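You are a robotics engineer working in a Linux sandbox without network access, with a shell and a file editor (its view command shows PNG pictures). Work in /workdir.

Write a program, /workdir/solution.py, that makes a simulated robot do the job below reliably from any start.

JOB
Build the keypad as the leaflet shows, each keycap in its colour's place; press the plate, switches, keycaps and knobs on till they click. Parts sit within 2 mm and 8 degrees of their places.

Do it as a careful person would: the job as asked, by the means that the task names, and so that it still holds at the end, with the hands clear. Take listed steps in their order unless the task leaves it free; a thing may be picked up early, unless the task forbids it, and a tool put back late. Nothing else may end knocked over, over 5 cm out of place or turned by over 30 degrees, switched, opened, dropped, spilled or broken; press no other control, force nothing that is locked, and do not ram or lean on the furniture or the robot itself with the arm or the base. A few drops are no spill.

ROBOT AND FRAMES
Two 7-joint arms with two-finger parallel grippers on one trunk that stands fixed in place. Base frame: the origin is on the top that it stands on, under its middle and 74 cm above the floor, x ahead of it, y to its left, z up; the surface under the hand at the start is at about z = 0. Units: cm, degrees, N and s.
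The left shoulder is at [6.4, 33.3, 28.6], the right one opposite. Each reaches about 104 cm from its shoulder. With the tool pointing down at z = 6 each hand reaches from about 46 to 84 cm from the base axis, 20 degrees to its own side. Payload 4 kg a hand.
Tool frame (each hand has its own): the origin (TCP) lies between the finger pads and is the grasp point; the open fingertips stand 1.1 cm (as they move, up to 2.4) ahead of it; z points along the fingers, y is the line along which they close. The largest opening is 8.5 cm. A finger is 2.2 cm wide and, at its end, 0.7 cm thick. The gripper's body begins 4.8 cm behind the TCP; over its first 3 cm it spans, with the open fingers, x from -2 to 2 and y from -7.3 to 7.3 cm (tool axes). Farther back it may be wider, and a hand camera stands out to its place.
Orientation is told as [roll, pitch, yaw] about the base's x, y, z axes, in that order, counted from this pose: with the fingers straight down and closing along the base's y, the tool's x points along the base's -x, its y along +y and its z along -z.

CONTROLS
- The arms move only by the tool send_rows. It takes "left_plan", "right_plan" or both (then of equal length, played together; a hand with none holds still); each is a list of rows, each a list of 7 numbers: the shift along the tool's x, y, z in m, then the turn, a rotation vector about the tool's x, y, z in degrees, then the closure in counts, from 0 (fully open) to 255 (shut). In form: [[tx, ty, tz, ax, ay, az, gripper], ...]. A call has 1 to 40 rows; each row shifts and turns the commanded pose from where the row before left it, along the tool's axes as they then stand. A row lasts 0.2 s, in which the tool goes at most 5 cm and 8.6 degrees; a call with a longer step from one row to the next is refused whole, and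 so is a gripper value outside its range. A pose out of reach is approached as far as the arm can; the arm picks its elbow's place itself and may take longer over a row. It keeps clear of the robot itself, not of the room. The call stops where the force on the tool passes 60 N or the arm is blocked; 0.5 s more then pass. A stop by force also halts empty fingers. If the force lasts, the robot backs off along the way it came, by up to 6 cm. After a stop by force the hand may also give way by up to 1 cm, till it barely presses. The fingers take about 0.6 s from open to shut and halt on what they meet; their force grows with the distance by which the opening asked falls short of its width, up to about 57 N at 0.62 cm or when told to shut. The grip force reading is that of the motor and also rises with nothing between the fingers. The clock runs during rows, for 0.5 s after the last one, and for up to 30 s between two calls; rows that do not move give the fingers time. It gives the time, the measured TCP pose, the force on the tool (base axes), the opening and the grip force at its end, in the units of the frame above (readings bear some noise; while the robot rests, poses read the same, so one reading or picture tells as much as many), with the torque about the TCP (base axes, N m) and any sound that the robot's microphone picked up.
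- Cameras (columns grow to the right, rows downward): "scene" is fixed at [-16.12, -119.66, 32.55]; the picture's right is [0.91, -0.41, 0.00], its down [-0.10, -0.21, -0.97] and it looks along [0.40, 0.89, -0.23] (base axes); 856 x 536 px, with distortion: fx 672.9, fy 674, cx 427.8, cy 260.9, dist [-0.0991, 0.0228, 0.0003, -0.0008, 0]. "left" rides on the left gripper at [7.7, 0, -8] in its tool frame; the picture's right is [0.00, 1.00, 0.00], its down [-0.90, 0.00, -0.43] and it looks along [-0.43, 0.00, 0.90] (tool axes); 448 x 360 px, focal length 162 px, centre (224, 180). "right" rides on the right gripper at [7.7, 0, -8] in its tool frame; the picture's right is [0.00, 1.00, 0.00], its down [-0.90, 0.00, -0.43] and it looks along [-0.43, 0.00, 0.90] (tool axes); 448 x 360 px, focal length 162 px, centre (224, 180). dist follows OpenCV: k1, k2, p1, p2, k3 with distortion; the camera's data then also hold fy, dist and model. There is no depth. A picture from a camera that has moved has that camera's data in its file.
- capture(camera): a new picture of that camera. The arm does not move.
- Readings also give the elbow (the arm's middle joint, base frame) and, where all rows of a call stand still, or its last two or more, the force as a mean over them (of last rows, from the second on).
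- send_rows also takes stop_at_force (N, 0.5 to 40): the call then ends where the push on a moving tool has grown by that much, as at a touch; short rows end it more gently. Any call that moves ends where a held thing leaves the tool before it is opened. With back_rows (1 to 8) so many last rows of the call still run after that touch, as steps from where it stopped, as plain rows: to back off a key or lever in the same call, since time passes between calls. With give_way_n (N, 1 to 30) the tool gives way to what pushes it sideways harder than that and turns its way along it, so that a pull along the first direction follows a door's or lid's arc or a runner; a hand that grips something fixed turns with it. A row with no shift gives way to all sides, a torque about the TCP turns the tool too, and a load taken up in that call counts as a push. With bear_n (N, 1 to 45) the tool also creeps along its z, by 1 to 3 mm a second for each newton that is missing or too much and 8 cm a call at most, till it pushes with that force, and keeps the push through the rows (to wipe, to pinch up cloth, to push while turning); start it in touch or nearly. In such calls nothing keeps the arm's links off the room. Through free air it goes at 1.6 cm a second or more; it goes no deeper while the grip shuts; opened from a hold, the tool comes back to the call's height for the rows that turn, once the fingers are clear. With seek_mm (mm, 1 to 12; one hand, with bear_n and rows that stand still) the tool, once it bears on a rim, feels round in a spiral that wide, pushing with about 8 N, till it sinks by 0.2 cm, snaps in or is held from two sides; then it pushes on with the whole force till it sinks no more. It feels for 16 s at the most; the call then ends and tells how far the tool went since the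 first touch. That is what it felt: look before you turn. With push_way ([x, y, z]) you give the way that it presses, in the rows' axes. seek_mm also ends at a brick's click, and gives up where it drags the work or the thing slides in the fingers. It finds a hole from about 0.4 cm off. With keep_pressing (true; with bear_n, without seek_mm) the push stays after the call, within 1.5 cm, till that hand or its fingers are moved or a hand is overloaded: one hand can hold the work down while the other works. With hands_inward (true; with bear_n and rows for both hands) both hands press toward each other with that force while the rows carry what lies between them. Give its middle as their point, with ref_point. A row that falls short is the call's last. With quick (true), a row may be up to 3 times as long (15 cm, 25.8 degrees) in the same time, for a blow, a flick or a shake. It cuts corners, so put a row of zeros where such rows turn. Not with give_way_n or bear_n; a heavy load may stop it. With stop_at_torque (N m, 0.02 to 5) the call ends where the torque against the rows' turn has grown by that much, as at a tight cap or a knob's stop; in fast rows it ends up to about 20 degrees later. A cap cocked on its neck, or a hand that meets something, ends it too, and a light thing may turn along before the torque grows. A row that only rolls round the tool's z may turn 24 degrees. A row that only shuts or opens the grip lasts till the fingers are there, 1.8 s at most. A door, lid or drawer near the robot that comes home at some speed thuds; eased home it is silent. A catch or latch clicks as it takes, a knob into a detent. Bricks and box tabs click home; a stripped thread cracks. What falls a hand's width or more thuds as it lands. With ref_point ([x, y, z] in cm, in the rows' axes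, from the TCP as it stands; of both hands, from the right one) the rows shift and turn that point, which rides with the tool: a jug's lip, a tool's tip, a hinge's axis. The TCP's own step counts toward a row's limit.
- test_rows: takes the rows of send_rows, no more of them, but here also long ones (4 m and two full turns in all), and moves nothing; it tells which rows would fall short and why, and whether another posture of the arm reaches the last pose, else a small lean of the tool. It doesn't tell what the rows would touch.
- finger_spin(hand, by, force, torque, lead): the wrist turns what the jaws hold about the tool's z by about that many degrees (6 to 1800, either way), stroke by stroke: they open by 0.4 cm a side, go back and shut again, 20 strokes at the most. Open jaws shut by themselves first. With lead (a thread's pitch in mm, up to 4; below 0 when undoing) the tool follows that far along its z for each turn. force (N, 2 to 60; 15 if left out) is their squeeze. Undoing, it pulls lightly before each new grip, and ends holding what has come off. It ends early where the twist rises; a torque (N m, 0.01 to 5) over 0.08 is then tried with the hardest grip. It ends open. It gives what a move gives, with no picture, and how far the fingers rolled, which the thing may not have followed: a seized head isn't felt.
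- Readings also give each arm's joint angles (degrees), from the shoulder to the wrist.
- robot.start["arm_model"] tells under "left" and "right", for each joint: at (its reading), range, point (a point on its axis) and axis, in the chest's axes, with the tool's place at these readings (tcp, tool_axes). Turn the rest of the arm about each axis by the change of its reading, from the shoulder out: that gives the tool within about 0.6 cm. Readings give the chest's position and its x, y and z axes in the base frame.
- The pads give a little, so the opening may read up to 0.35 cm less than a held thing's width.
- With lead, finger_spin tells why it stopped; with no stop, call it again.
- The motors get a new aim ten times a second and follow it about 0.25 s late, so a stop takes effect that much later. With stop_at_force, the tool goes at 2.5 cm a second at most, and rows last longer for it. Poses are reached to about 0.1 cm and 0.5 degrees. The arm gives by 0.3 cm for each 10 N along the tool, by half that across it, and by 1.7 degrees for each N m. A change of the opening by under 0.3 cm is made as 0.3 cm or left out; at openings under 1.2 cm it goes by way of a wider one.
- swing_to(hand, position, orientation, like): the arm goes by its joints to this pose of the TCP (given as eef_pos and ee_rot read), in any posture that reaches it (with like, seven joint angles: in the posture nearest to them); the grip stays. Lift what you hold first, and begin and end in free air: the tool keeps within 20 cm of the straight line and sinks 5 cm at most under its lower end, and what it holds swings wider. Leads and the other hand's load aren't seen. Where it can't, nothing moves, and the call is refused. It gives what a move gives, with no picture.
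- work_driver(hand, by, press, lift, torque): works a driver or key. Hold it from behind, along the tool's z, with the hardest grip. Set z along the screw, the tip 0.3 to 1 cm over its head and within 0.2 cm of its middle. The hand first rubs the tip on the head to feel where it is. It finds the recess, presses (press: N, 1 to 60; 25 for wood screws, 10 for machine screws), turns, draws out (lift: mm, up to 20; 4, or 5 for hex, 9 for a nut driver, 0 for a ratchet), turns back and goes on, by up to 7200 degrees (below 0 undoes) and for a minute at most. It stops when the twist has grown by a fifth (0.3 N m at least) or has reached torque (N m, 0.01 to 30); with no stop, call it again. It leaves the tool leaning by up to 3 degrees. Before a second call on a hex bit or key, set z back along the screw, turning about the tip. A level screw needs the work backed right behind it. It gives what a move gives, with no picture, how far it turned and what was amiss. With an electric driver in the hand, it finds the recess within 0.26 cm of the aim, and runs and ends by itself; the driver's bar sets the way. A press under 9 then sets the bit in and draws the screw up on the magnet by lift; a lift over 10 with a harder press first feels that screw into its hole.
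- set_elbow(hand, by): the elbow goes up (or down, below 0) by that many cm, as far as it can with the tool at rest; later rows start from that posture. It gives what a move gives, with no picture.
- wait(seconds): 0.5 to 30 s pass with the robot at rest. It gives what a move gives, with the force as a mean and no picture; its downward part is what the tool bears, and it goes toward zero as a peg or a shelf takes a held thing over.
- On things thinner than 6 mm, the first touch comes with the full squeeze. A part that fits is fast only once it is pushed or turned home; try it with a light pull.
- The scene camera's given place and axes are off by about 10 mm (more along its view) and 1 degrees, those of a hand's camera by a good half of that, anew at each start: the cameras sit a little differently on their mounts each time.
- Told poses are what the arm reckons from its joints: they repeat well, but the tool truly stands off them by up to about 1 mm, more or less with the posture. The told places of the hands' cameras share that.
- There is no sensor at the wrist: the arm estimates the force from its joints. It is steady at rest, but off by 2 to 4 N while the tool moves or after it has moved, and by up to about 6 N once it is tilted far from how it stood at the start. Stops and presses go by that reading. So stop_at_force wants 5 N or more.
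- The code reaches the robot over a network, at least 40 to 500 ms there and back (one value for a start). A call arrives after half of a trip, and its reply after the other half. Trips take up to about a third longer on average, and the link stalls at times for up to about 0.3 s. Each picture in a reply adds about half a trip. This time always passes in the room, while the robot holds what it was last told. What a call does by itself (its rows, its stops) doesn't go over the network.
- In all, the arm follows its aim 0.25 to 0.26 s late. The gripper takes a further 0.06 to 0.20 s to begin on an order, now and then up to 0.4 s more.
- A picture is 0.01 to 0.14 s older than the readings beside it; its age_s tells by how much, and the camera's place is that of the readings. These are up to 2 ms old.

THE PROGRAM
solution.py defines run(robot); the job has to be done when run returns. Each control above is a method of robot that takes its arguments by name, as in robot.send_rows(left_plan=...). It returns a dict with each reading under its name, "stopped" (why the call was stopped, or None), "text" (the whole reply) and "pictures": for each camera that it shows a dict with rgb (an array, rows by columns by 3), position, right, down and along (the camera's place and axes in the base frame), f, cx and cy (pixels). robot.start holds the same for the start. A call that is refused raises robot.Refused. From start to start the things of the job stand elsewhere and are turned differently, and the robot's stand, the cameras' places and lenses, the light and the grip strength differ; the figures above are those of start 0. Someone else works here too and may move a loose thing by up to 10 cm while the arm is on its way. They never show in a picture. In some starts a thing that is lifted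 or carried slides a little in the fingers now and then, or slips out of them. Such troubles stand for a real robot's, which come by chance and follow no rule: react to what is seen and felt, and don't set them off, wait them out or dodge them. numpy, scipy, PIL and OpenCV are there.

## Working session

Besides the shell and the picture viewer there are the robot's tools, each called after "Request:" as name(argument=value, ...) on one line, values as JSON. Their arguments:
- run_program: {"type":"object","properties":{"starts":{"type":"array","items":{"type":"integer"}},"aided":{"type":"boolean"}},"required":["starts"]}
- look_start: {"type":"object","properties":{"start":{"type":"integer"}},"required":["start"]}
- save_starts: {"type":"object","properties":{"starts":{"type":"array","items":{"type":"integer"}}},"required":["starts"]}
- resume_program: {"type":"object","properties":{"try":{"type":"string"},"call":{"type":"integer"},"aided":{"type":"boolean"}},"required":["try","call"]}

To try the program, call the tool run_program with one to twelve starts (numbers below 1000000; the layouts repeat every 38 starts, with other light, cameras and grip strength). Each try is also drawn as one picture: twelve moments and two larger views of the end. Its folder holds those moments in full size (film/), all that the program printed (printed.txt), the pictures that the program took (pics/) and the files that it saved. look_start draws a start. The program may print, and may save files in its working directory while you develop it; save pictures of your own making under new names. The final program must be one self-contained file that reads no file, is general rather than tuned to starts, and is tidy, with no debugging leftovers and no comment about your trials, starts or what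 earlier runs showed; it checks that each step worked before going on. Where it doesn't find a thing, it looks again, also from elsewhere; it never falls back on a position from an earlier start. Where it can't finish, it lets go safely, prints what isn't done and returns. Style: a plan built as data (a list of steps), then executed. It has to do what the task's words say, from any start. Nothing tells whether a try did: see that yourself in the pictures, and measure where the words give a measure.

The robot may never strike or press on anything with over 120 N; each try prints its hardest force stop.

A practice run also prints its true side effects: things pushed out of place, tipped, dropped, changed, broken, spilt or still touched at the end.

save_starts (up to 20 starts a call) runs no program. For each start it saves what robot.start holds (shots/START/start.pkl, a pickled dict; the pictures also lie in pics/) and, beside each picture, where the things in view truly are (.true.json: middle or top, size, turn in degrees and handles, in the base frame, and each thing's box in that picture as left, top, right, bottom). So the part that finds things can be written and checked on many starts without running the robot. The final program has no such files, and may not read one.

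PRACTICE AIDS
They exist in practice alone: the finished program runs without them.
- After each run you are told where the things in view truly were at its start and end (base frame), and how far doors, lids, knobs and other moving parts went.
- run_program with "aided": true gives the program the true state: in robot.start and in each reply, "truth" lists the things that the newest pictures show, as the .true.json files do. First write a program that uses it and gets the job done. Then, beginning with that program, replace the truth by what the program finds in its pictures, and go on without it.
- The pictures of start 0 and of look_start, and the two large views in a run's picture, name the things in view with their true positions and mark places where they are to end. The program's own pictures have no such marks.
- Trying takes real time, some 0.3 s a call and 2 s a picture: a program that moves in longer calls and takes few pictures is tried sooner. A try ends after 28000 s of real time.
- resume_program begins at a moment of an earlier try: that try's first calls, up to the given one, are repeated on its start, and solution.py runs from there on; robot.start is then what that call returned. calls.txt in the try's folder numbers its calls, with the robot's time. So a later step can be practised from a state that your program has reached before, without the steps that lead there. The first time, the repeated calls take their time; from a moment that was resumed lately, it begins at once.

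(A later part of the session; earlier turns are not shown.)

```bash
cd /workdir && ls && wc -l src/*
```

```text
__pycache__
crops.py
dev.py
kin0.py
mk.sh
pics
py
runs
shots
solution.py
src
start0
t1.py
t2.py
t3.py
t4.py
t5.py
t6.py
t7.py
t8.py
tab.py
tab2.py
tipview.py
tmp
v1.py
v2.py
v3.py
   18 src/00_head.py
  120 src/10_geom.py
  306 src/20_arm.py
  247 src/30_edges.py
   25 src/x1.py
   15 src/x2.py
   32 src/x3.py
   35 src/x4.py
   12 src/x5.py
   57 src/x_base.py
   54 src/x_env.py
   26 src/y1.py
   41 src/y_lab.py
  988 total
```

```bash
cd /workdir && cat src/00_head.py src/10_geom.py src/20_arm.py
```

```text
"""Builds the keypad of the leaflet with two arms and their hand cameras.

Lengths are in cm, angles in degrees, poses are 4 x 4 matrices in the base frame.
"""
import functools
import itertools
from dataclasses import dataclass, field

import cv2
import numpy as np
from scipy import ndimage
from scipy.spatial.transform import Rotation


class Trouble(Exception):
    """A step can't be done the way it was begun."""


# ---------------------------------------------------------------- geometry

X, Y, Z = np.eye(3)
DOWN = np.diag([-1.0, 1.0, -1.0])       # the tool's axes with the fingers straight down


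def unit(v):
    v = np.asarray(v, float)
    return v / np.linalg.norm(v, axis=-1, keepdims=True)


def spin(vector):
    """The rotation matrix of a rotation vector in radians."""
    return cv2.Rodrigues(np.asarray(vector, float).reshape(3, 1))[0]


def turn(axis, degrees):
    return spin(unit(axis) * np.radians(degrees))


def rotvec(R):
    return Rotation.from_matrix(R).as_rotvec()


def angle(a, b):
    return np.degrees(np.arccos(np.clip(unit(a) @ unit(b), -1, 1)))


def pose(position=(0, 0, 0), R=np.eye(3)):
    T = np.eye(4)
    T[:3, :3], T[:3, 3] = R, position
    return T


def inverse(T):
    return pose(-T[:3, :3].T @ T[:3, 3], T[:3, :3].T)


def apply(T, points):
    return np.asarray(points, float) @ T[:3, :3].T + T[:3, 3]


def shifted(T, by):
    return pose(T[:3, 3] + by, T[:3, :3])


def nudged(T, step):
    """T shifted by step[:3] and turned about its origin by step[3:] (radians), in the outer frame."""
    return pose(T[:3, 3] + step[:3], spin(step[3:]) @ T[:3, :3])


def difference(A, B):
    """The step that nudges B into A."""
    return np.r_[A[:3, 3] - B[:3, 3], rotvec(A[:3, :3] @ B[:3, :3].T)]


def apart(A, B):
    """Distance and angle between two poses."""
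    step = difference(A, B)
    return np.linalg.norm(step[:3]), np.degrees(np.linalg.norm(step[3:]))


def heading(v):
    return np.degrees(np.arctan2(v[1], v[0]))


def corners(low, high):
    return np.array(list(itertools.product(*zip(low, high))), float)


class Box:
    """An obstacle between two corners that are given in a frame; a radius rounds its upright edges."""

    def __init__(self, frame, low, high, radius=0.0):
        self.pose, self.half = frame @ pose(np.add(low, high) / 2), np.abs(np.subtract(high, low)) / 2
        self.radius, self.corners = radius, apply(frame, corners(low, high))

    def distance(self, points):
        d = np.abs((points - self.pose[:3, 3]) @ self.pose[:3, :3]) - self.half
        a, b, up = d[:, 0] + self.radius, d[:, 1] + self.radius, d[:, 2]
        side = np.hypot(np.maximum(a, 0), np.maximum(b, 0)) + np.minimum(np.maximum(a, b), 0) - self.radius
        return np.hypot(np.maximum(side, 0), np.maximum(up, 0)) + np.minimum(np.maximum(side, up), 0)


def rod(a, b, radius):
    along = unit(b - a)
    side = unit(np.cross(along, X if abs(along[0]) < 0.9 else Y))
    frame = pose(a, np.c_[side, np.cross(along, side), along])
    return Box(frame, (-radius, -radius, -radius / 2), (radius, radius, np.linalg.norm(b - a) + radius / 2), radius)


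def skin(low, high, spacing):
    """Points on the faces of a box."""
    ticks = [np.linspace(a, b, int(np.ceil((b - a) / spacing)) + 1) for a, b in zip(low, high)]
    points = np.stack(np.meshgrid(*ticks), -1).reshape(-1, 3)
    return points[(np.isclose(points, low) | np.isclose(points, high)).any(1)]


class Room:
    """A set of obstacles."""

    def __init__(self, things):
        self.things = list(things)
        self.low = np.array([thing.corners.min(0) for thing in self.things]).reshape(-1, 3)
        self.high = np.array([thing.corners.max(0) for thing in self.things]).reshape(-1, 3)

    def distance(self, points, far=2.0):
        """How far each point lies from the nearest obstacle, up to far."""
        flat = points.reshape(-1, 3)
        gaps = np.full(len(flat), far)
        if len(flat):
            near = (flat.min(0) - self.high < far).all(1) & (self.low - flat.max(0) < far).all(1)
            for i in np.flatnonzero(near):
                gaps = np.minimum(gaps, self.things[i].distance(flat))
        return gaps.reshape(points.shape[:-1])

    def gap(self, points, far=2.0):
        return self.distance(points, far).min(initial=far)


# ---------------------------------------------------------------- the arms

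def tip_reach(opening):
    """How far the fingertips stand ahead of the TCP: the fingers swing on 5.7 cm links."""
    return 2.45 - 5.715 + np.sqrt(5.715 ** 2 - (opening / 2 - 0.485) ** 2)


def mirrored(points):
    return np.vstack([points, points * (1, -1, 1)])


@functools.lru_cache(None)
def finger_points(opening):
    """Points on both finger pads, in the tool frame."""
    tip, inner = tip_reach(opening), opening / 2
    return mirrored(skin((-1.1, inner, tip - 3.2), (1.1, inner + 0.75, tip), 0.4))


@functools.lru_cache(None)
def palm_points(opening):
    """Points on the gripper behind the pads, its fittings and the hand's camera, in the tool frame."""
    tip, inner = tip_reach(opening), opening / 2
    links = np.vstack([skin((-1.4, inner, tip - 4.6), (1.4, inner + 1.9, tip - 3.0), 0.8),
                       skin((-2.0, inner, tip - 7.2), (2.0, inner + 3.1, tip - 4.6), 1.1),
                       skin((-2.0, 0.0, -9.0), (2.0, min(7.3, inner + 5.2), -4.8), 1.4)])
    return np.vstack([mirrored(links), skin((-3.8, -4.2, -14.2), (3.8, 4.2, -8.0), 2.1),
                      skin((-5.5, -2.0, -11.0), (-3.8, 2.0, -8.0), 1.4),
                      skin((3.8, -5.0, -17.0), (7.6, 5.0, -14.2), 1.7),
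                      skin((6.6, -1.4, -10.6), (9.8, 1.4, -7.3), 1.1)])


def facing(yaw, lean=0.0, side=0.0):
    """The tool's axes with its camera toward the heading yaw, and the wrist leaning away from the camera."""
    return turn(Z, yaw + 180) @ turn(Y, lean) @ turn(X, side) @ DOWN


EYE = np.array([7.7, 0.0, -8.0])        # the hand's camera in the tool frame
SIGHTS = np.array([turn(Y, -ahead) @ turn(X, aside) @ Z for ahead, aside in (    # clear of the open fingers
    (48, 0), (28, 0), (10, 0), (-8, 0), (-6, 32), (-6, -32), (16, 30), (16, -30))])
STANCES = np.array([facing(yaw, lean, side) for yaw in range(0, 360, 15)
                    for lean in (-25, -12, 0, 12, 25) for side in (-15, 0, 15)])


class Chain:
    """The kinematics of one arm; joint angles are in radians."""

    MARGIN = np.radians([8, 8, 8, 2.0, 20, 8, 10])
    SPAN = (25.3, 72.6)         # how near to and how far from the shoulder the wrist works

    def __init__(self, model, chest):
        self.at = np.radians(model["at"])
        self.low, self.high = np.radians(model["range"]).T
        self.points = np.array(model["point"]) + chest
        self.axes = unit(model["axis"])
        self.tool = pose(np.array(model["tcp"]) + chest,
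                         Rotation.from_matrix(np.array(model["tool_axes"]).T).as_matrix())
        self.shoulder = np.r_[self.points[0, :2], self.points[1, 2]]
        self.upper = np.linalg.norm(self.points[3] - self.points[1])
        self.fore = np.linalg.norm(self.points[5] - self.points[3])
        self.hand = np.linalg.norm(self.tool[:3, 3] - self.points[5])
        _, _, axes = self.forward(np.zeros(7))
        self.sense = np.sign(axes.sum(1))       # each joint's way round, with the arm upright

    def forward(self, q):
        """The tool's pose, and a point and the direction of each joint's axis."""
        R, t = np.eye(3), np.zeros(3)
        points, axes = np.empty((7, 3)), np.empty((7, 3))
        for i, (point, axis) in enumerate(zip(self.points, self.axes)):
            points[i], axes[i] = R @ point + t, R @ axis
            R = R @ spin(axis * (q[i] - self.at[i]))
            t = points[i] - R @ point
        return pose(t, R) @ self.tool, points, axes

    def step(self, q, T, free=np.ones(7)):
        """The smallest change of the free joints toward a pose, and the error before it."""
        now, points, axes = self.forward(q)
        J = np.vstack([np.cross(axes, now[:3, 3] - points).T / 100, axes.T]) * free
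        error = difference(T, now) * (0.01, 0.01, 0.01, 1, 1, 1)
        return q + J.T @ np.linalg.solve(J @ J.T + 1e-6 * np.eye(6), error), np.linalg.norm(error)

    def comfortable(self, q):
        """Clear of the joints' ends, and of a straight elbow or wrist."""
        inside = np.all(q > self.low + self.MARGIN) and np.all(q < self.high - self.MARGIN)
        return inside and q[3] > np.radians(16) and q[5] > np.radians(11)

    def solve(self, T, swivel=0.0):
        """The elbow-up posture for a pose, with the upper arm rolled by swivel, or None."""
        reach = T[:3, 3] - self.hand * T[:3, 2] - self.shoulder
        span = np.linalg.norm(reach)
        bend = (span ** 2 - self.upper ** 2 - self.fore ** 2) / (2 * self.upper * self.fore)
        if not np.cos(self.high[3]) < bend < 0.98:
            return None
        bend, roll = np.arccos(bend), np.radians(swivel)
        out, side = self.fore * np.sin(bend) * np.array([np.cos(roll), np.sin(roll)])
        level = np.linalg.norm(reach[:2])
        if abs(side) >= level:
            return None
        pan = np.arctan2(reach[1], reach[0]) - np.arcsin(side / level)
        lift = (np.arctan2(np.sqrt(level ** 2 - side ** 2), reach[2])
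                - np.arctan2(out, self.upper + self.fore * np.cos(bend)))
        W = (spin(Z * pan) @ spin(Y * lift) @ spin(Z * roll) @ spin(Y * bend)).T @ T[:3, :3] @ turn(Z, 180)
        q = self.sense * [pan, lift, roll, bend, np.arctan2(W[1, 2], W[0, 2]),
                          np.arccos(np.clip(W[2, 2], -1, 1)), np.arctan2(W[2, 1], -W[2, 0])]
        for _ in range(8):
            q, error = self.step(q, T, np.array([1, 1, 0, 1, 1, 1, 1]))
            if error < 2e-4:
                return q if self.comfortable(q) else None
        return None

    def spans(self, wrists):
        return np.linalg.norm(wrists - self.shoulder, axis=-1)

    def raised(self, T, height):
        """T lifted to a height, and drawn in or out where that would take the wrist out of its reach."""
        if T[2, 3] >= height:
            return T
        T = shifted(T, Z * (height - T[2, 3]))
        reach = T[:3, 3] - self.hand * T[:3, 2] - self.shoulder
        level = np.sqrt(max(np.clip(np.linalg.norm(reach), *self.SPAN) ** 2 - reach[2] ** 2, 1.0))
        return shifted(T, unit(reach * (1, 1, 0)) * (level - np.linalg.norm(reach[:2])))

    def follow(self, q, poses):
        """The postures in which the arm runs through poses, or None where it can't."""
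        postures = []
        for T in poses:
            for _ in range(3):
                q, error = self.step(q, T)
            if error > 1e-3 or np.any(q < self.low + 0.01) or np.any(q > self.high - 0.01):
                return None
            postures.append(q)
        return postures

    def links(self, q):
        """The shoulder, elbow, wrist and flange."""
        _, points, _ = self.forward(q)
        return self.shoulder, points[3], points[5], points[6]


def between(A, B, step, degrees=7.5):
    """Poses on the straight way from A (left out) to B."""
    distance, turned = apart(A, B)
    count = max(1, int(np.ceil(max(distance / step, turned / degrees))))
    return [nudged(A, difference(B, A) * (i + 1) / count) for i in range(count)]


class Hand:
    """One arm with its gripper and camera."""

    LINK = 5.0          # the radius of the arm's links

    def __init__(self, robot, name):
        self.robot, self.name = robot, name
        self.chain = Chain(robot.start["arm_model"][name], np.array(robot.start["chest position"]))
        self.clicks = 0                 # how many parts it has heard snapping home
        self.read(robot.start)
        self.aim = self.pose            # the commanded pose
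        self.counts = 0
        self.load = np.empty((0, 3))    # points on what it holds, in the tool frame
        self.mount = np.eye(4)          # the camera's true pose in the frame of its told one
        self.calibrated = False

    def read(self, reply):
        def get(key):
            return np.array(reply[f"{self.name}_{key}"], float)
        self.pose = pose(get("eef_pos"), Rotation.from_euler("xyz", get("ee_rot"), True).as_matrix() @ DOWN)
        self.q = np.radians(get("joint angles"))
        self.force, self.opening = get("wrist_force"), float(get("width"))
        self.clicks += any(line.startswith("heard") and ("snap" in line or "click" in line)
                           for line in reply["text"].splitlines())
        self.reply = reply

    def body(self):
        """The arm as obstacles for the other one."""
        joints = self.chain.links(self.q)
        return [rod(a, b, self.LINK) for a, b in zip(joints, joints[1:])] + [
            Box(self.pose, (-5.5, -7.3, -17), (10, 7.3, 2.5))]

    def bulk_gap(self, T, q, room, opening):
        """The least gap between the room and the arm without its finger pads."""
        shoulder, elbow, wrist, flange = self.chain.links(q)
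        arm = np.vstack([np.linspace(shoulder, elbow, 9)[4:], np.linspace(elbow, wrist, 10),
                         np.linspace(wrist, flange, 7)])
        return min(room.gap(apply(T, palm_points(round(opening, 1)))), room.gap(arm, self.LINK + 2) - self.LINK)

    def gap(self, T, q, room):
        """The least gap between the room and the arm as it is, with its load."""
        tips = np.vstack([finger_points(round(self.opening, 1)), self.load])
        return min(room.gap(apply(T, tips)), self.bulk_gap(T, q, room, self.opening))

    def send(self, poses, **options):
        """Runs one row for each pose; tells why it stopped, if it did."""
        for first in range(0, len(poses), 40):
            rows = []
            for T in poses[first:first + 40]:
                move = inverse(self.aim) @ T
                rows.append([*map(float, np.r_[move[:3, 3] / 100, np.degrees(rotvec(move[:3, :3]))]), self.counts])
                self.aim = T
            self.read(self.robot.send_rows(**{f"{self.name}_plan": rows}, **options))
            if self.reply["stopped"]:
                self.aim = self.pose
                return self.reply["stopped"]
        return None

    def run(self, poses):
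        """Runs through free air. The arm lands a little at random, so its aim is learnt over several landings."""
        stopped = self.send(poses + poses[-1:])
        if stopped:
            raise Trouble(stopped)
        distance, turned = apart(self.pose, self.aim)
        share = 1.0 if distance > 0.2 or turned > 0.8 else 0.4
        self.aim = nudged(self.aim, share * difference(self.pose, self.aim))

    def line(self, T, step=2.0):
        self.run(between(self.aim, T, step))

    def reach(self, T, step=2.0, tolerance=0.15):
        """Goes straight to T, and lands again until it stands within the tolerance."""
        self.line(T, step)
        for _ in range(3):
            if apart(self.pose, T)[0] < tolerance:
                break
            self.run([shifted(T, 0.25 * Z), T])

    def grip(self, opening):
        self.counts = int(np.clip(round(255 * (1 - opening / 8.5)), 0, 255))
        return self.send([self.aim])

    def route(self, goal, room, margin=0.5):
        """A dense way to goal that is clear of the room, as legs: straight, or up, across by the joints and down."""
        q_goal = self.chain.solve(goal)
        if q_goal is None:
            return None
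        need = min(margin, self.gap(self.aim, self.q, room) - 0.1, self.gap(goal, q_goal, room) - 0.1)

        def clear(way, postures, need):
            return all(self.gap(T, q, room) >= need for T, q in zip(way, postures))

        if np.abs(q_goal - self.q).max() < np.radians(50):
            way = between(self.aim, goal, 1.0, 4.0)
            postures = self.chain.follow(self.q, way)
            if postures is not None and clear(way, postures, need):
                return [way]
        for height in (7.5, 9.0, 12.0, 16.0, 21.0, 27.0):
            tops = [self.chain.raised(T, height) for T in (self.aim, goal)]
            rise, descent = between(self.aim, tops[0], 1.5), between(goal, tops[1], 1.5)
            up, down = self.chain.follow(self.q, rise), self.chain.follow(q_goal, descent)
            if up is None or down is None or not clear(rise + descent, up + down, need):
                continue
            count = int(np.abs(down[-1] - up[-1]).max() / np.radians(2.5)) + 1
            postures = np.linspace(up[-1], down[-1], count + 1)[1:]
            across = [self.chain.forward(q)[0] for q in postures]
            if clear(across, postures, min(margin + 0.7, self.gap(tops[0], up[-1], room) - 0.1)):
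                return [rise, across, descent[::-1] + [goal]]
        return None

    def follow(self, legs):
        """Runs along legs in long rows. The elbow drifts sideways on the way, and is raised again at times."""
        rows, last, turned = [], self.aim, 0.0
        for leg in legs:
            for T, ahead in zip(leg, leg[1:] + [None]):
                if ahead is not None and np.all(np.less(apart(last, ahead), (3.5, 7.5))):
                    continue
                if max(apart(last, T)) > 0.02:
                    turned += apart(last, T)[1]
                    rows += between(last, T, 3.5) + [T] * (ahead is None)
                    last = T
                if turned > 100:
                    self.run(rows)
                    self.raise_elbow()
                    rows, last, turned = [], self.aim, 0.0
        if rows:
            self.run(rows[:-1] or rows)
        self.raise_elbow()

    def viewpoints(self, target, room, distance, cost):
        """Free poses from which the camera sees target, the best first.

        cost(ways, stances) rates the unit vectors from target to the camera, and the tool's axes.
        """
        stances = np.repeat(STANCES, len(SIGHTS), 0)
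        ways = -np.einsum("nij,nj->ni", stances, np.tile(SIGHTS, (len(STANCES), 1)))
        turned = np.degrees(np.arccos(np.clip((np.einsum("nij,ij->n", stances, self.aim[:3, :3]) - 1) / 2, -1, 1)))
        rating = cost(ways, stances) + 0.2 * turned + 0.35 * np.degrees(np.arccos(-stances[:, 2, 2]))
        ranges = distance * np.array([1.0, 1.12, 1.25, 1.45, 1.7])
        places = target + ranges[:, None, None] * ways - stances @ EYE
        spans = self.chain.spans(places - self.chain.hand * stances[:, :, 2])
        rating = np.where((spans > self.chain.SPAN[0]) & (spans < self.chain.SPAN[1]) & (places[..., 2] > 5),
                          rating + 40 * (ranges[:, None] / distance - 1), np.inf)
        for index in np.argsort(rating, None)[:min(600, np.isfinite(rating).sum())]:
            k, i = np.unravel_index(index, rating.shape)
            T = pose(places[k, i], stances[i])
            q = self.chain.solve(T)
            if q is not None and self.gap(T, q, room) > 0.9:
                yield T, target + ranges[k] * ways[i]

    def raise_elbow(self):
        if abs(self.q[2]) > np.radians(25):
            self.read(self.robot.set_elbow(hand=self.name, by=20))

    def travel(self, goal, room):
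        legs = self.route(goal, room)
        if legs is None:
            raise Trouble(f"the {self.name} hand finds no free way")
        self.follow(legs)
```

```bash
cd /workdir && cat src/30_edges.py src/y_lab.py src/y1.py dev.py mk.sh py
```

```text
# ---------------------------------------------------------------- pictures, and the long flat parts in them

def spread(shift, degrees):
    """The covariance of a pose step."""
    return np.diag(np.r_[np.broadcast_to(shift, 3), np.radians(np.broadcast_to(degrees, 3))] ** 2)


def lever(arm):
    """Maps a pose step about one point to the same step about the point at arm from it."""
    M = np.eye(6)
    M[:3, 3:] = np.cross(np.eye(3), arm).T
    return M


def sample(image, pixels):
    grid = np.asarray(pixels, np.float32)
    flat = grid.reshape(-1, 2)
    width = 512
    padded = np.zeros((-(-len(flat) // width) * width, 2), np.float32)
    padded[:len(flat)] = flat
    values = cv2.remap(image, padded.reshape(-1, width, 2), None, cv2.INTER_LINEAR)
    return values.reshape(len(padded), -1)[:len(flat)].reshape(grid.shape[:-1] + image.shape[2:])


class Shot:
    """A picture of a hand camera."""

    def __init__(self, picture, hand):
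        self.hand, self.opening = hand, hand.opening
        self.rgb = np.asarray(picture["rgb"], np.float32) / 255
        self.f, self.centre = picture["f"], np.array([picture["cx"], picture["cy"]]) - 0.5
        axes = Rotation.from_matrix(np.c_[picture["right"], picture["down"], picture["along"]]).as_matrix()
        self.told = pose(picture["position"], axes)
        self.tool = hand.pose
        self.free = self.unhidden()

    @property
    def camera(self):
        return self.told @ self.hand.mount

    def project(self, points, camera=None):
        local = apply(inverse(self.camera if camera is None else camera), points)
        return self.f * local[..., :2] / np.maximum(local[..., 2:], 0.5) + self.centre

    def rays(self, pixels):
        local = (np.asarray(pixels, float) - self.centre) / self.f
        return unit(np.concatenate([local, np.ones_like(local[..., :1])], -1) @ self.camera[:3, :3].T)

    def flow(self, points, pivot):
        """How the pixels of points move with a pose step about pivot (n x 2 x 6)."""
        camera = self.camera
        local = apply(inverse(camera), points)
        slope = np.zeros((len(points), 2, 3))
        slope[:, 0, 0] = slope[:, 1, 1] = 1
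        slope[:, :, 2] = -local[:, :2] / local[:, 2:]
        shift = (slope * (self.f / local[:, 2, None, None])) @ camera[:3, :3].T
        return np.concatenate([shift, np.cross((points - pivot)[:, None], shift)], 2)

    def unhidden(self):
        """1 where the picture shows the room, 0 at its rim and where it may show the gripper."""
        free = np.zeros(self.rgb.shape[:2], np.uint8)
        free[2:-2, 2:-2] = 1
        tip, inner = tip_reach(self.opening), self.opening / 2
        pieces = [skin((-1.1, inner, tip - 4), (1.1, inner + 0.75, tip), 9),
                  skin((-1.4, inner, tip - 5), (1.4, inner + 1.9, tip - 3.4), 9),
                  skin((-2, inner, -5.5), (2, inner + 5, tip - 4.6), 9), skin((-2, 0, -6), (2, 7.3, -4.8), 9)]
        for piece in pieces:
            for side in (1, -1):
                pixels = self.project(apply(self.tool, piece * (1, side, 1)))
                cv2.fillConvexPoly(free, cv2.convexHull(np.round(pixels).astype(np.int32)), 0)
        slack = 2 if self.hand.calibrated else 9
        return cv2.erode(free, np.ones((2 * slack + 1,) * 2, np.uint8), borderValue=1).astype(np.float32)

    def sees(self, points):
        ahead = apply(inverse(self.camera), points)[..., 2] > 1
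        return ahead & (sample(self.free, self.project(points)) > 0.99)

    def doubt(self, pivot):
        """The covariance, about pivot, that the error of the told pose adds to what this picture tells."""
        arm = lever(pivot - self.camera[:3, 3])
        return arm @ (spread(0.03, 0.06) if self.hand.calibrated else spread(0.6, 0.7)) @ arm.T


@dataclass
class Rim:
    """Points on an outline of a flat part. Walls go down from top to foot; normals point out of the stuff."""
    points: np.ndarray
    normals: np.ndarray
    top: float
    foot: float
    contrast: tuple             # the mix of red, green and blue that grows along the normals
    wall: str                   # where the wall shows, the edge to use: "top", "foot" or "none"


def oblong(centre, half, corner, spacing, hole=False):
    """Points and normals on the straight sides of a rectangle."""
    points, normals = [], []
    for axis, sign in itertools.product((0, 1), (1, -1)):
        length = half[1 - axis] - corner
        normal, along = np.eye(2)[axis] * sign, np.eye(2)[1 - axis]
        gap = spacing if length > 3 else min(spacing, 0.2)
        for t in np.linspace(-length, length, int(2 * length / gap) + 2):
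            points.append(centre + normal * half[axis] + along * t)
            normals.append(-normal if hole else normal)
    return np.array(points), np.array(normals)


def round_hole(centre, radius):
    ring = np.array([(np.cos(a), np.sin(a)) for a in np.radians(np.arange(15, 360, 30))])
    return centre + radius * ring, -ring


def joined(outlines):
    return [np.vstack(part) for part in zip(*outlines)]


# The frame of each long part lies in the middle of its underside, with y along its length.
KEYS = np.arange(2.5, -3, -1) * 2.1         # along the row, from the leaflet's left to its right
SHAFTS = (8.2, -8.2)
PINS = (10.0, -10.0)
CASE_HEIGHT, BOARD_HEIGHT, PLATE_HEIGHT = 1.2, 0.16, 0.52
DARKER, BRIGHTER = (-0.33, -0.34, -0.33), (0.33, 0.34, 0.33)

RIMS = {
    "circuit board": [
        Rim(*oblong((0, 0), (2.2, 10.7), 0.45, 0.35), BOARD_HEIGHT, 0, (1, -0.7, 0), "foot"),
        Rim(*joined(round_hole((0, y), 0.245) for y in KEYS), BOARD_HEIGHT, 0, DARKER, "top")],
    "plate": [
        Rim(*oblong((0, 0), (2.3, 10.8), 0.55, 0.35), PLATE_HEIGHT, 0, (0.5, 0, -1), "none"),
        Rim(*joined(oblong((0, y), (0.71, 0.71), 0.2, 0.25, True) for y in KEYS), PLATE_HEIGHT, 0, DARKER, "none"),
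        Rim(*joined(oblong((0, y), (0.68, 0.68), 0.2, 0.25, True) for y in SHAFTS), PLATE_HEIGHT, 0, DARKER, "none")],
    "case": [
        Rim(*oblong((0, 0), (2.3, 10.8), 0.55, 0.35), CASE_HEIGHT, 0.2, (1, 0, -0.3), "foot"),
        Rim(*oblong((0, 0), (1.5, 8.5), 0.3, 0.35, True), CASE_HEIGHT, 0.3, DARKER, "top")],
}


def rim_edges(shot, T, rims, reach, blind):
    """Looks for the rims within reach (px) of where T puts them.

    Gives their points, their normals in the picture, how far off each edge lies, and how clear it is.
    """
    steps = np.arange(-reach - 1, reach + 1.01, 0.5)
    eye = apply(inverse(T), shot.camera[:3, 3])
    found = []
    for rim in rims:
        wall = np.einsum("ij,ij->i", eye[:2] - rim.points, rim.normals) / max(eye[2] - rim.top, 0.1)
        local = np.c_[rim.points, np.where((wall > 0) & (rim.wall == "foot"), rim.foot, rim.top)]
        points, out = apply(T, local), np.c_[rim.normals, np.zeros(len(local))] @ T[:3, :3].T
        pixels = shot.project(points)
        along = unit(shot.project(points + 0.01 * np.cross(T[:3, 2], out)) - pixels + 1e-9)
        normal = shot.project(points + 0.01 * out) - pixels + 1e-9
        normal = unit(normal - along * np.einsum("ij,ij->i", normal, along)[:, None])
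        use = shot.sees(points) & ((wall < 0.03) | (rim.wall != "none")) & ~blind(points)
        lines = pixels[use, None] + steps[:, None] * normal[use, None]
        if not use.any():
            continue
        channel = shot.rgb @ np.float32(rim.contrast)
        profile = sum(sample(channel, lines + k * along[use, None]) for k in (-0.6, 0, 0.6)) / 3
        slope = profile[:, 2:] - profile[:, :-2]
        best = 1 + np.argmax((slope * np.exp(-0.5 * (steps[1:-1] / reach) ** 2))[:, 1:-1], 1)
        left, peak, right = (slope[np.arange(len(best)), best + k] for k in (-1, 0, 1))
        offset = steps[1 + best] + 0.25 * np.clip((right - left) / np.maximum(2 * peak - left - right, 1e-6), -2, 2)
        found.append((points[use], normal[use], offset, np.clip((peak - 0.012) / 0.05, 0, 1)))
    return [np.concatenate(part) for part in zip(*found)]


@dataclass
class Sighting:
    """What one picture tells of a part: its pose, the information on it, and the share that matched."""
    shot: Shot
    pose: np.ndarray
    information: np.ndarray
    match: float

    def weight(self):
        """The information, less what the error of the told camera pose takes away."""
        H = self.information
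        return H @ np.linalg.inv(np.eye(6) + self.shot.doubt(self.pose[:3, 3]) @ H)


def sight_rims(shot, name, guess, doubt, blind=lambda points: np.zeros(len(points), bool)):
    """Fits a long part to one picture, from a guess with that covariance."""
    prior = np.linalg.inv(doubt + shot.doubt(guess[:3, 3]))
    depth = np.linalg.norm(guess[:3, 3] - shot.camera[:3, 3])
    reach = max(2.5, 2.0 * np.sqrt(np.linalg.inv(prior)[0, 0]) * shot.f / depth)
    T, H, pull, match = guess, np.zeros((6, 6)), np.zeros(6), 0.0
    for reach in np.maximum(2.0, reach * 0.65 ** np.arange(8)):
        edges = rim_edges(shot, T, RIMS[name], round(2 * reach) / 2, blind)
        if not edges or len(edges[0]) < 20:
            return Sighting(shot, guess, np.zeros((6, 6)), 0.0)
        points, normal, offset, clear = edges
        J = np.einsum("ni,nij->nj", normal, shot.flow(points, T[:3, 3]))
        step = np.zeros(6)
        for width in np.linspace(reach, reach / 3, 5):
            weight = clear / (1 + ((offset - J @ step) / width) ** 2) ** 2 / (0.2 * reach) ** 2
            H = J.T @ (J * weight[:, None])
            step = np.linalg.solve(H + prior, J.T @ (weight * offset) + prior @ difference(guess, T))
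        pull = J.T @ (weight * (offset - J @ step))
        match = np.mean((np.abs(offset - J @ step) < 0.7) & (clear > 0.2))
        T = nudged(T, step)
    return Sighting(shot, nudged(T, np.linalg.solve(H + prior / 100, pull)), H, match)


def fuse(sightings, guess, doubt):
    """The pose that agrees best with sightings and with a guess of that covariance."""
    H, pull = np.linalg.inv(doubt), np.zeros(6)
    for s in sightings:
        H, pull = H + s.weight(), pull + s.weight() @ difference(s.pose, guess)
    return nudged(guess, np.linalg.solve(H, pull))


def calibrate(hand, shots, poses, doubts):
    """Finds how a camera sits on its hand, and with it the poses of the long parts, from several sides."""
    names = list(poses)
    guesses, poses = dict(poses), dict(poses)
    for _ in range(3):
        H = np.zeros((6 + 6 * len(names),) * 2)
        pull = np.zeros(len(H))
        H[:6, :6] = np.linalg.inv(spread(0.7, 0.8))
        pull[:6] = H[:6, :6] @ difference(np.eye(4), hand.mount)
        sightings = [(k, sight_rims(shot, name, poses[name], spread(0.1, 0.3) if hand.calibrated else doubts[name]))
                     for shot in shots for k, name in enumerate(names)]
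        sightings = [(k, s) for k, s in sightings if s.match > 0.55]
        hand.calibrated = True
        for k, name in enumerate(names):
            own = slice(6 + 6 * k, 12 + 6 * k)
            H[own, own] = np.linalg.inv(doubts[name])
            pull[own] = H[own, own] @ difference(guesses[name], poses[name])
        rows = []
        for k, s in sightings:
            J = np.zeros((6, len(H)))
            J[:, 6 + 6 * k:12 + 6 * k] = np.eye(6)
            J[:, :6] = -lever(s.pose[:3, 3] - s.shot.camera[:3, 3]) @ np.kron(np.eye(2), s.shot.told[:3, :3])
            rows.append((J, s.weight(), difference(s.pose, poses[names[k]])))
        trust = np.ones(len(rows))
        for _ in range(6):
            step = np.linalg.solve(H + sum(t * J.T @ W @ J for t, (J, W, _) in zip(trust, rows)),
                                   pull + sum(t * J.T @ W @ r for t, (J, W, r) in zip(trust, rows)))
            misfit = np.array([(r - J @ step) @ W @ (r - J @ step) for J, W, r in rows])
            trust = 1 / (1 + misfit / 20)
        hand.mount = nudged(hand.mount, step[:6])
        for k, name in enumerate(names):
            poses[name] = nudged(poses[name], step[6 + 6 * k:12 + 6 * k])
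    return poses, [s for (_, s), t in zip(sightings, trust) if t > 0.3]


LOG=open('log.txt','w')
import pickle, time
np.set_printoptions(precision=2,suppress=True,linewidth=200)
def kit_boxes(K):
    B=[Box(K,(-5.7,-32,0),(13.3,32,1),1.0)]+[Box(K,(8,y-.5,1),(11.2,y+.5,2.2)) for y in(-18.9,-6.3,6.3,18.9)]+[Box(K,(x-.5,15.8,1),(x+.5,28.4,1.45)) for x in(-2.8,2.8)]
    for a,b in itertools.product((1,-1),repeat=2): B+=[Box(K,(2.4*a,9.2*b,1),(3*a,11.5*b,1.7)),Box(K,(0.9*a,10.9*b,1),(3*a,11.5*b,1.7))]
    return B
def env(dy=0):
    I=np.eye(4); K=pose((0,dy,0))
    return [Box(I,(-10,-110,-5),(56,100,0)),Box(K,(10,-79,0),(39,-2,3)),
      Box(K,(29,-42,0),(33.6,-19,4.9)),
      Box(K@pose((35.5,-43,0),turn(Y,33)),(-0.5,-23,0),(6,23,32)),
      Box(I,(52,-75,0),(60,100,37)),Box(K,(45,8,0),(52,45,45)),Box(K,(10,4,0),(45,60,8)),
      Box(K,(15.5,-92,0),(31,-79.4,7.7)),
      Box(pose((6,-33,0)),(-5,-5,0),(5,5,34),5),Box(pose((6,33,0)),(-5,-5,0),(5,5,34),5),
      Box(I,(-13,-6.5,0),(7.5,6.5,13)),rod(np.array([0,0,12.]),np.array([-16,0,80.]),2.5)]
class Lab:
    def __init__(s,robot):
        s.r=robot; s.h={n:Hand(robot,n) for n in('left','right')}; s.shots=[]; s.t=0; s.things={}
        s.note(robot.start.get('truth'))
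        t=[x for x in robot.start['truth'] if x['name']=='keypad circuit board'][0]
        s.dy=round(t['centre'][1]+30.4); s.env=env(s.dy)
    def note(s,truth):
        for t in truth or []:
            if not any(k[0]==t['name'] and np.linalg.norm(np.subtract(k[1],t['centre']))<1 for k in s.things): s.things[(t['name'],tuple(t['centre']))]=t
    def room(s,n): return Room(s.env+s.h['left' if n=='right' else 'right'].body())
    def go(s,n,T):
        h=s.h[n]; t0=s.t; c=time.process_time()
        try: h.travel(T,s.room(n))
        except Trouble as e: print('trouble',e); return False
        s.t=h.reply['t']; print(n,'dt %.1f'%(h.reply['t']-t0),T[:3,3],file=LOG)
        return True
    def look(s,n,target,dist,cost,tag):
        h=s.h[n]; room=s.room(n); target=np.array(target,float)
        for T,eye in itertools.islice(h.viewpoints(target,room,dist,cost),40):
            if room.gap(np.linspace(target,eye,12)[4:])>0.5 and s.go(n,T): s.snap(n,tag); return unit(eye-target)
        print('no view',n,target); return Z
    def snap(s,n,tag=''):
        r=s.r.capture(camera=n); h=s.h[n]; s.note(r.get('truth'))
        s.shots.append({'tag':tag,'cam':n,'pic':r['pictures'][n],'truth':r.get('truth'),'pose':h.pose,'aim':h.aim,'q':h.q,'opening':h.opening,'poses':{k:v.pose for k,v in s.h.items()}})
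    def save(s): LOG.flush(); pickle.dump(s.shots,open('shots.pkl','wb'))
def degs(c): return np.degrees(np.arccos(np.clip(c,-1,1)))
def toward(way,yaw=None):
    return lambda ways,st: 1.5*degs(ways@unit(way))+(0 if yaw is None else 0.6*degs(st[:,:,0]@turn(Z,yaw)@X))
def afresh(used):
    return lambda ways,st: 1.2*np.maximum(np.abs(degs(ways[:,2])-37)-8,0)+sum(70*np.exp(-(degs(ways@u)/42)**2) for u in used)
def run(robot):
    t0=time.time(); L=Lab(robot); d=np.array([0,L.dy,0.])
    PARK={'left':pose((29,17,26),facing(90)),'right':pose((14,-68,26),facing(0))}
    def parts(n):
        P=[t for t in L.things.values() if t['name'] in('key switch','square keycap','encoder knob') and (t['centre'][1]-L.dy>-37)==(n=='left')]
        for t in sorted(P,key=lambda t:t['centre'][1]*(1 if n=='right' else -1)):
            used=[]
            for k in range(3): used.append(L.look(n,t['centre'],12,afresh(used),('part',t['name'],tuple(t['centre']))))
    L.go('left',PARK['left'])
    n='right'
    L.look(n,(25,-43,0),36,toward(Z),'lookout')
    for y in (-75,-60,-45,-30): L.look(n,d+(29,y,0),20,toward((.15,0,1),0),'survey')
    for y,yaw in ((-30,90),(-32,180),(-36,270),(-54,270),(-56,180),(-52,90)): L.look(n,d+(28,y,2),14,toward(Z,yaw),'cal')
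    for y in (-45,-60,-75): L.look(n,d+(16,y,0),20,toward((-.1,0,1)),'survey')
    parts(n); L.go(n,PARK[n])
    n='left'
    for y in (-2,-16,-30): L.look(n,d+(16,y,0),20,toward((-.1,0,1),180),'survey')
    for y,yaw in ((-33,180),(-33,270),(-30,340),(-29,90),(-30,20)): L.look(n,d+(28,y,2),14,toward(Z,yaw),'cal')
    for y in (-16,-2): L.look(n,d+(30,y,0),20,toward((.15,0,1),0),'survey')
    parts(n)
    L.save(); print('real',time.time()-t0)
import pickle,time,glob,sys
for f in sorted(glob.glob('src/[0-9][0-9]_*.py')): exec(compile(open(f).read(),f,'exec'))
np.set_printoptions(precision=3,suppress=True,linewidth=200)
class FH:
    def __init__(s,n): s.name=n; s.mount=np.eye(4); s.calibrated=False
def load(path):
    S=pickle.load(open(path,'rb')); H={n:FH(n) for n in('left','right')}
    for s in S:
        if s['cam']=='scene': continue
        h=H[s['cam']]; h.pose=s['poses'][s['cam']]; h.opening=s['opening']; s['shot']=Shot(s['pic'],h)
    return S,H
def deg(d): return d*np.array([1,1,1,57.3,57.3,57.3])
def montage(ims,n):
    h,w=ims[0].shape[:2]; rows=(len(ims)+n-1)//n
    W=np.zeros((rows*h,n*w,3),np.uint8)
    for i,im in enumerate(ims): W[i//n*h:(i//n+1)*h,i%n*w:(i%n+1)*w]=im
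    return W
def bgr(shot,k=1): return cv2.resize((shot.rgb[:,:,::-1]*255).astype(np.uint8),None,fx=k,fy=k,interpolation=cv2.INTER_CUBIC)
#!/bin/bash
cd /workdir; cat "$@" > solution.py; python3 -m py_compile solution.py
#!/bin/bash
cd /workdir; PYTHONPATH=/workdir:$PYTHONPATH python3 "$@"
```

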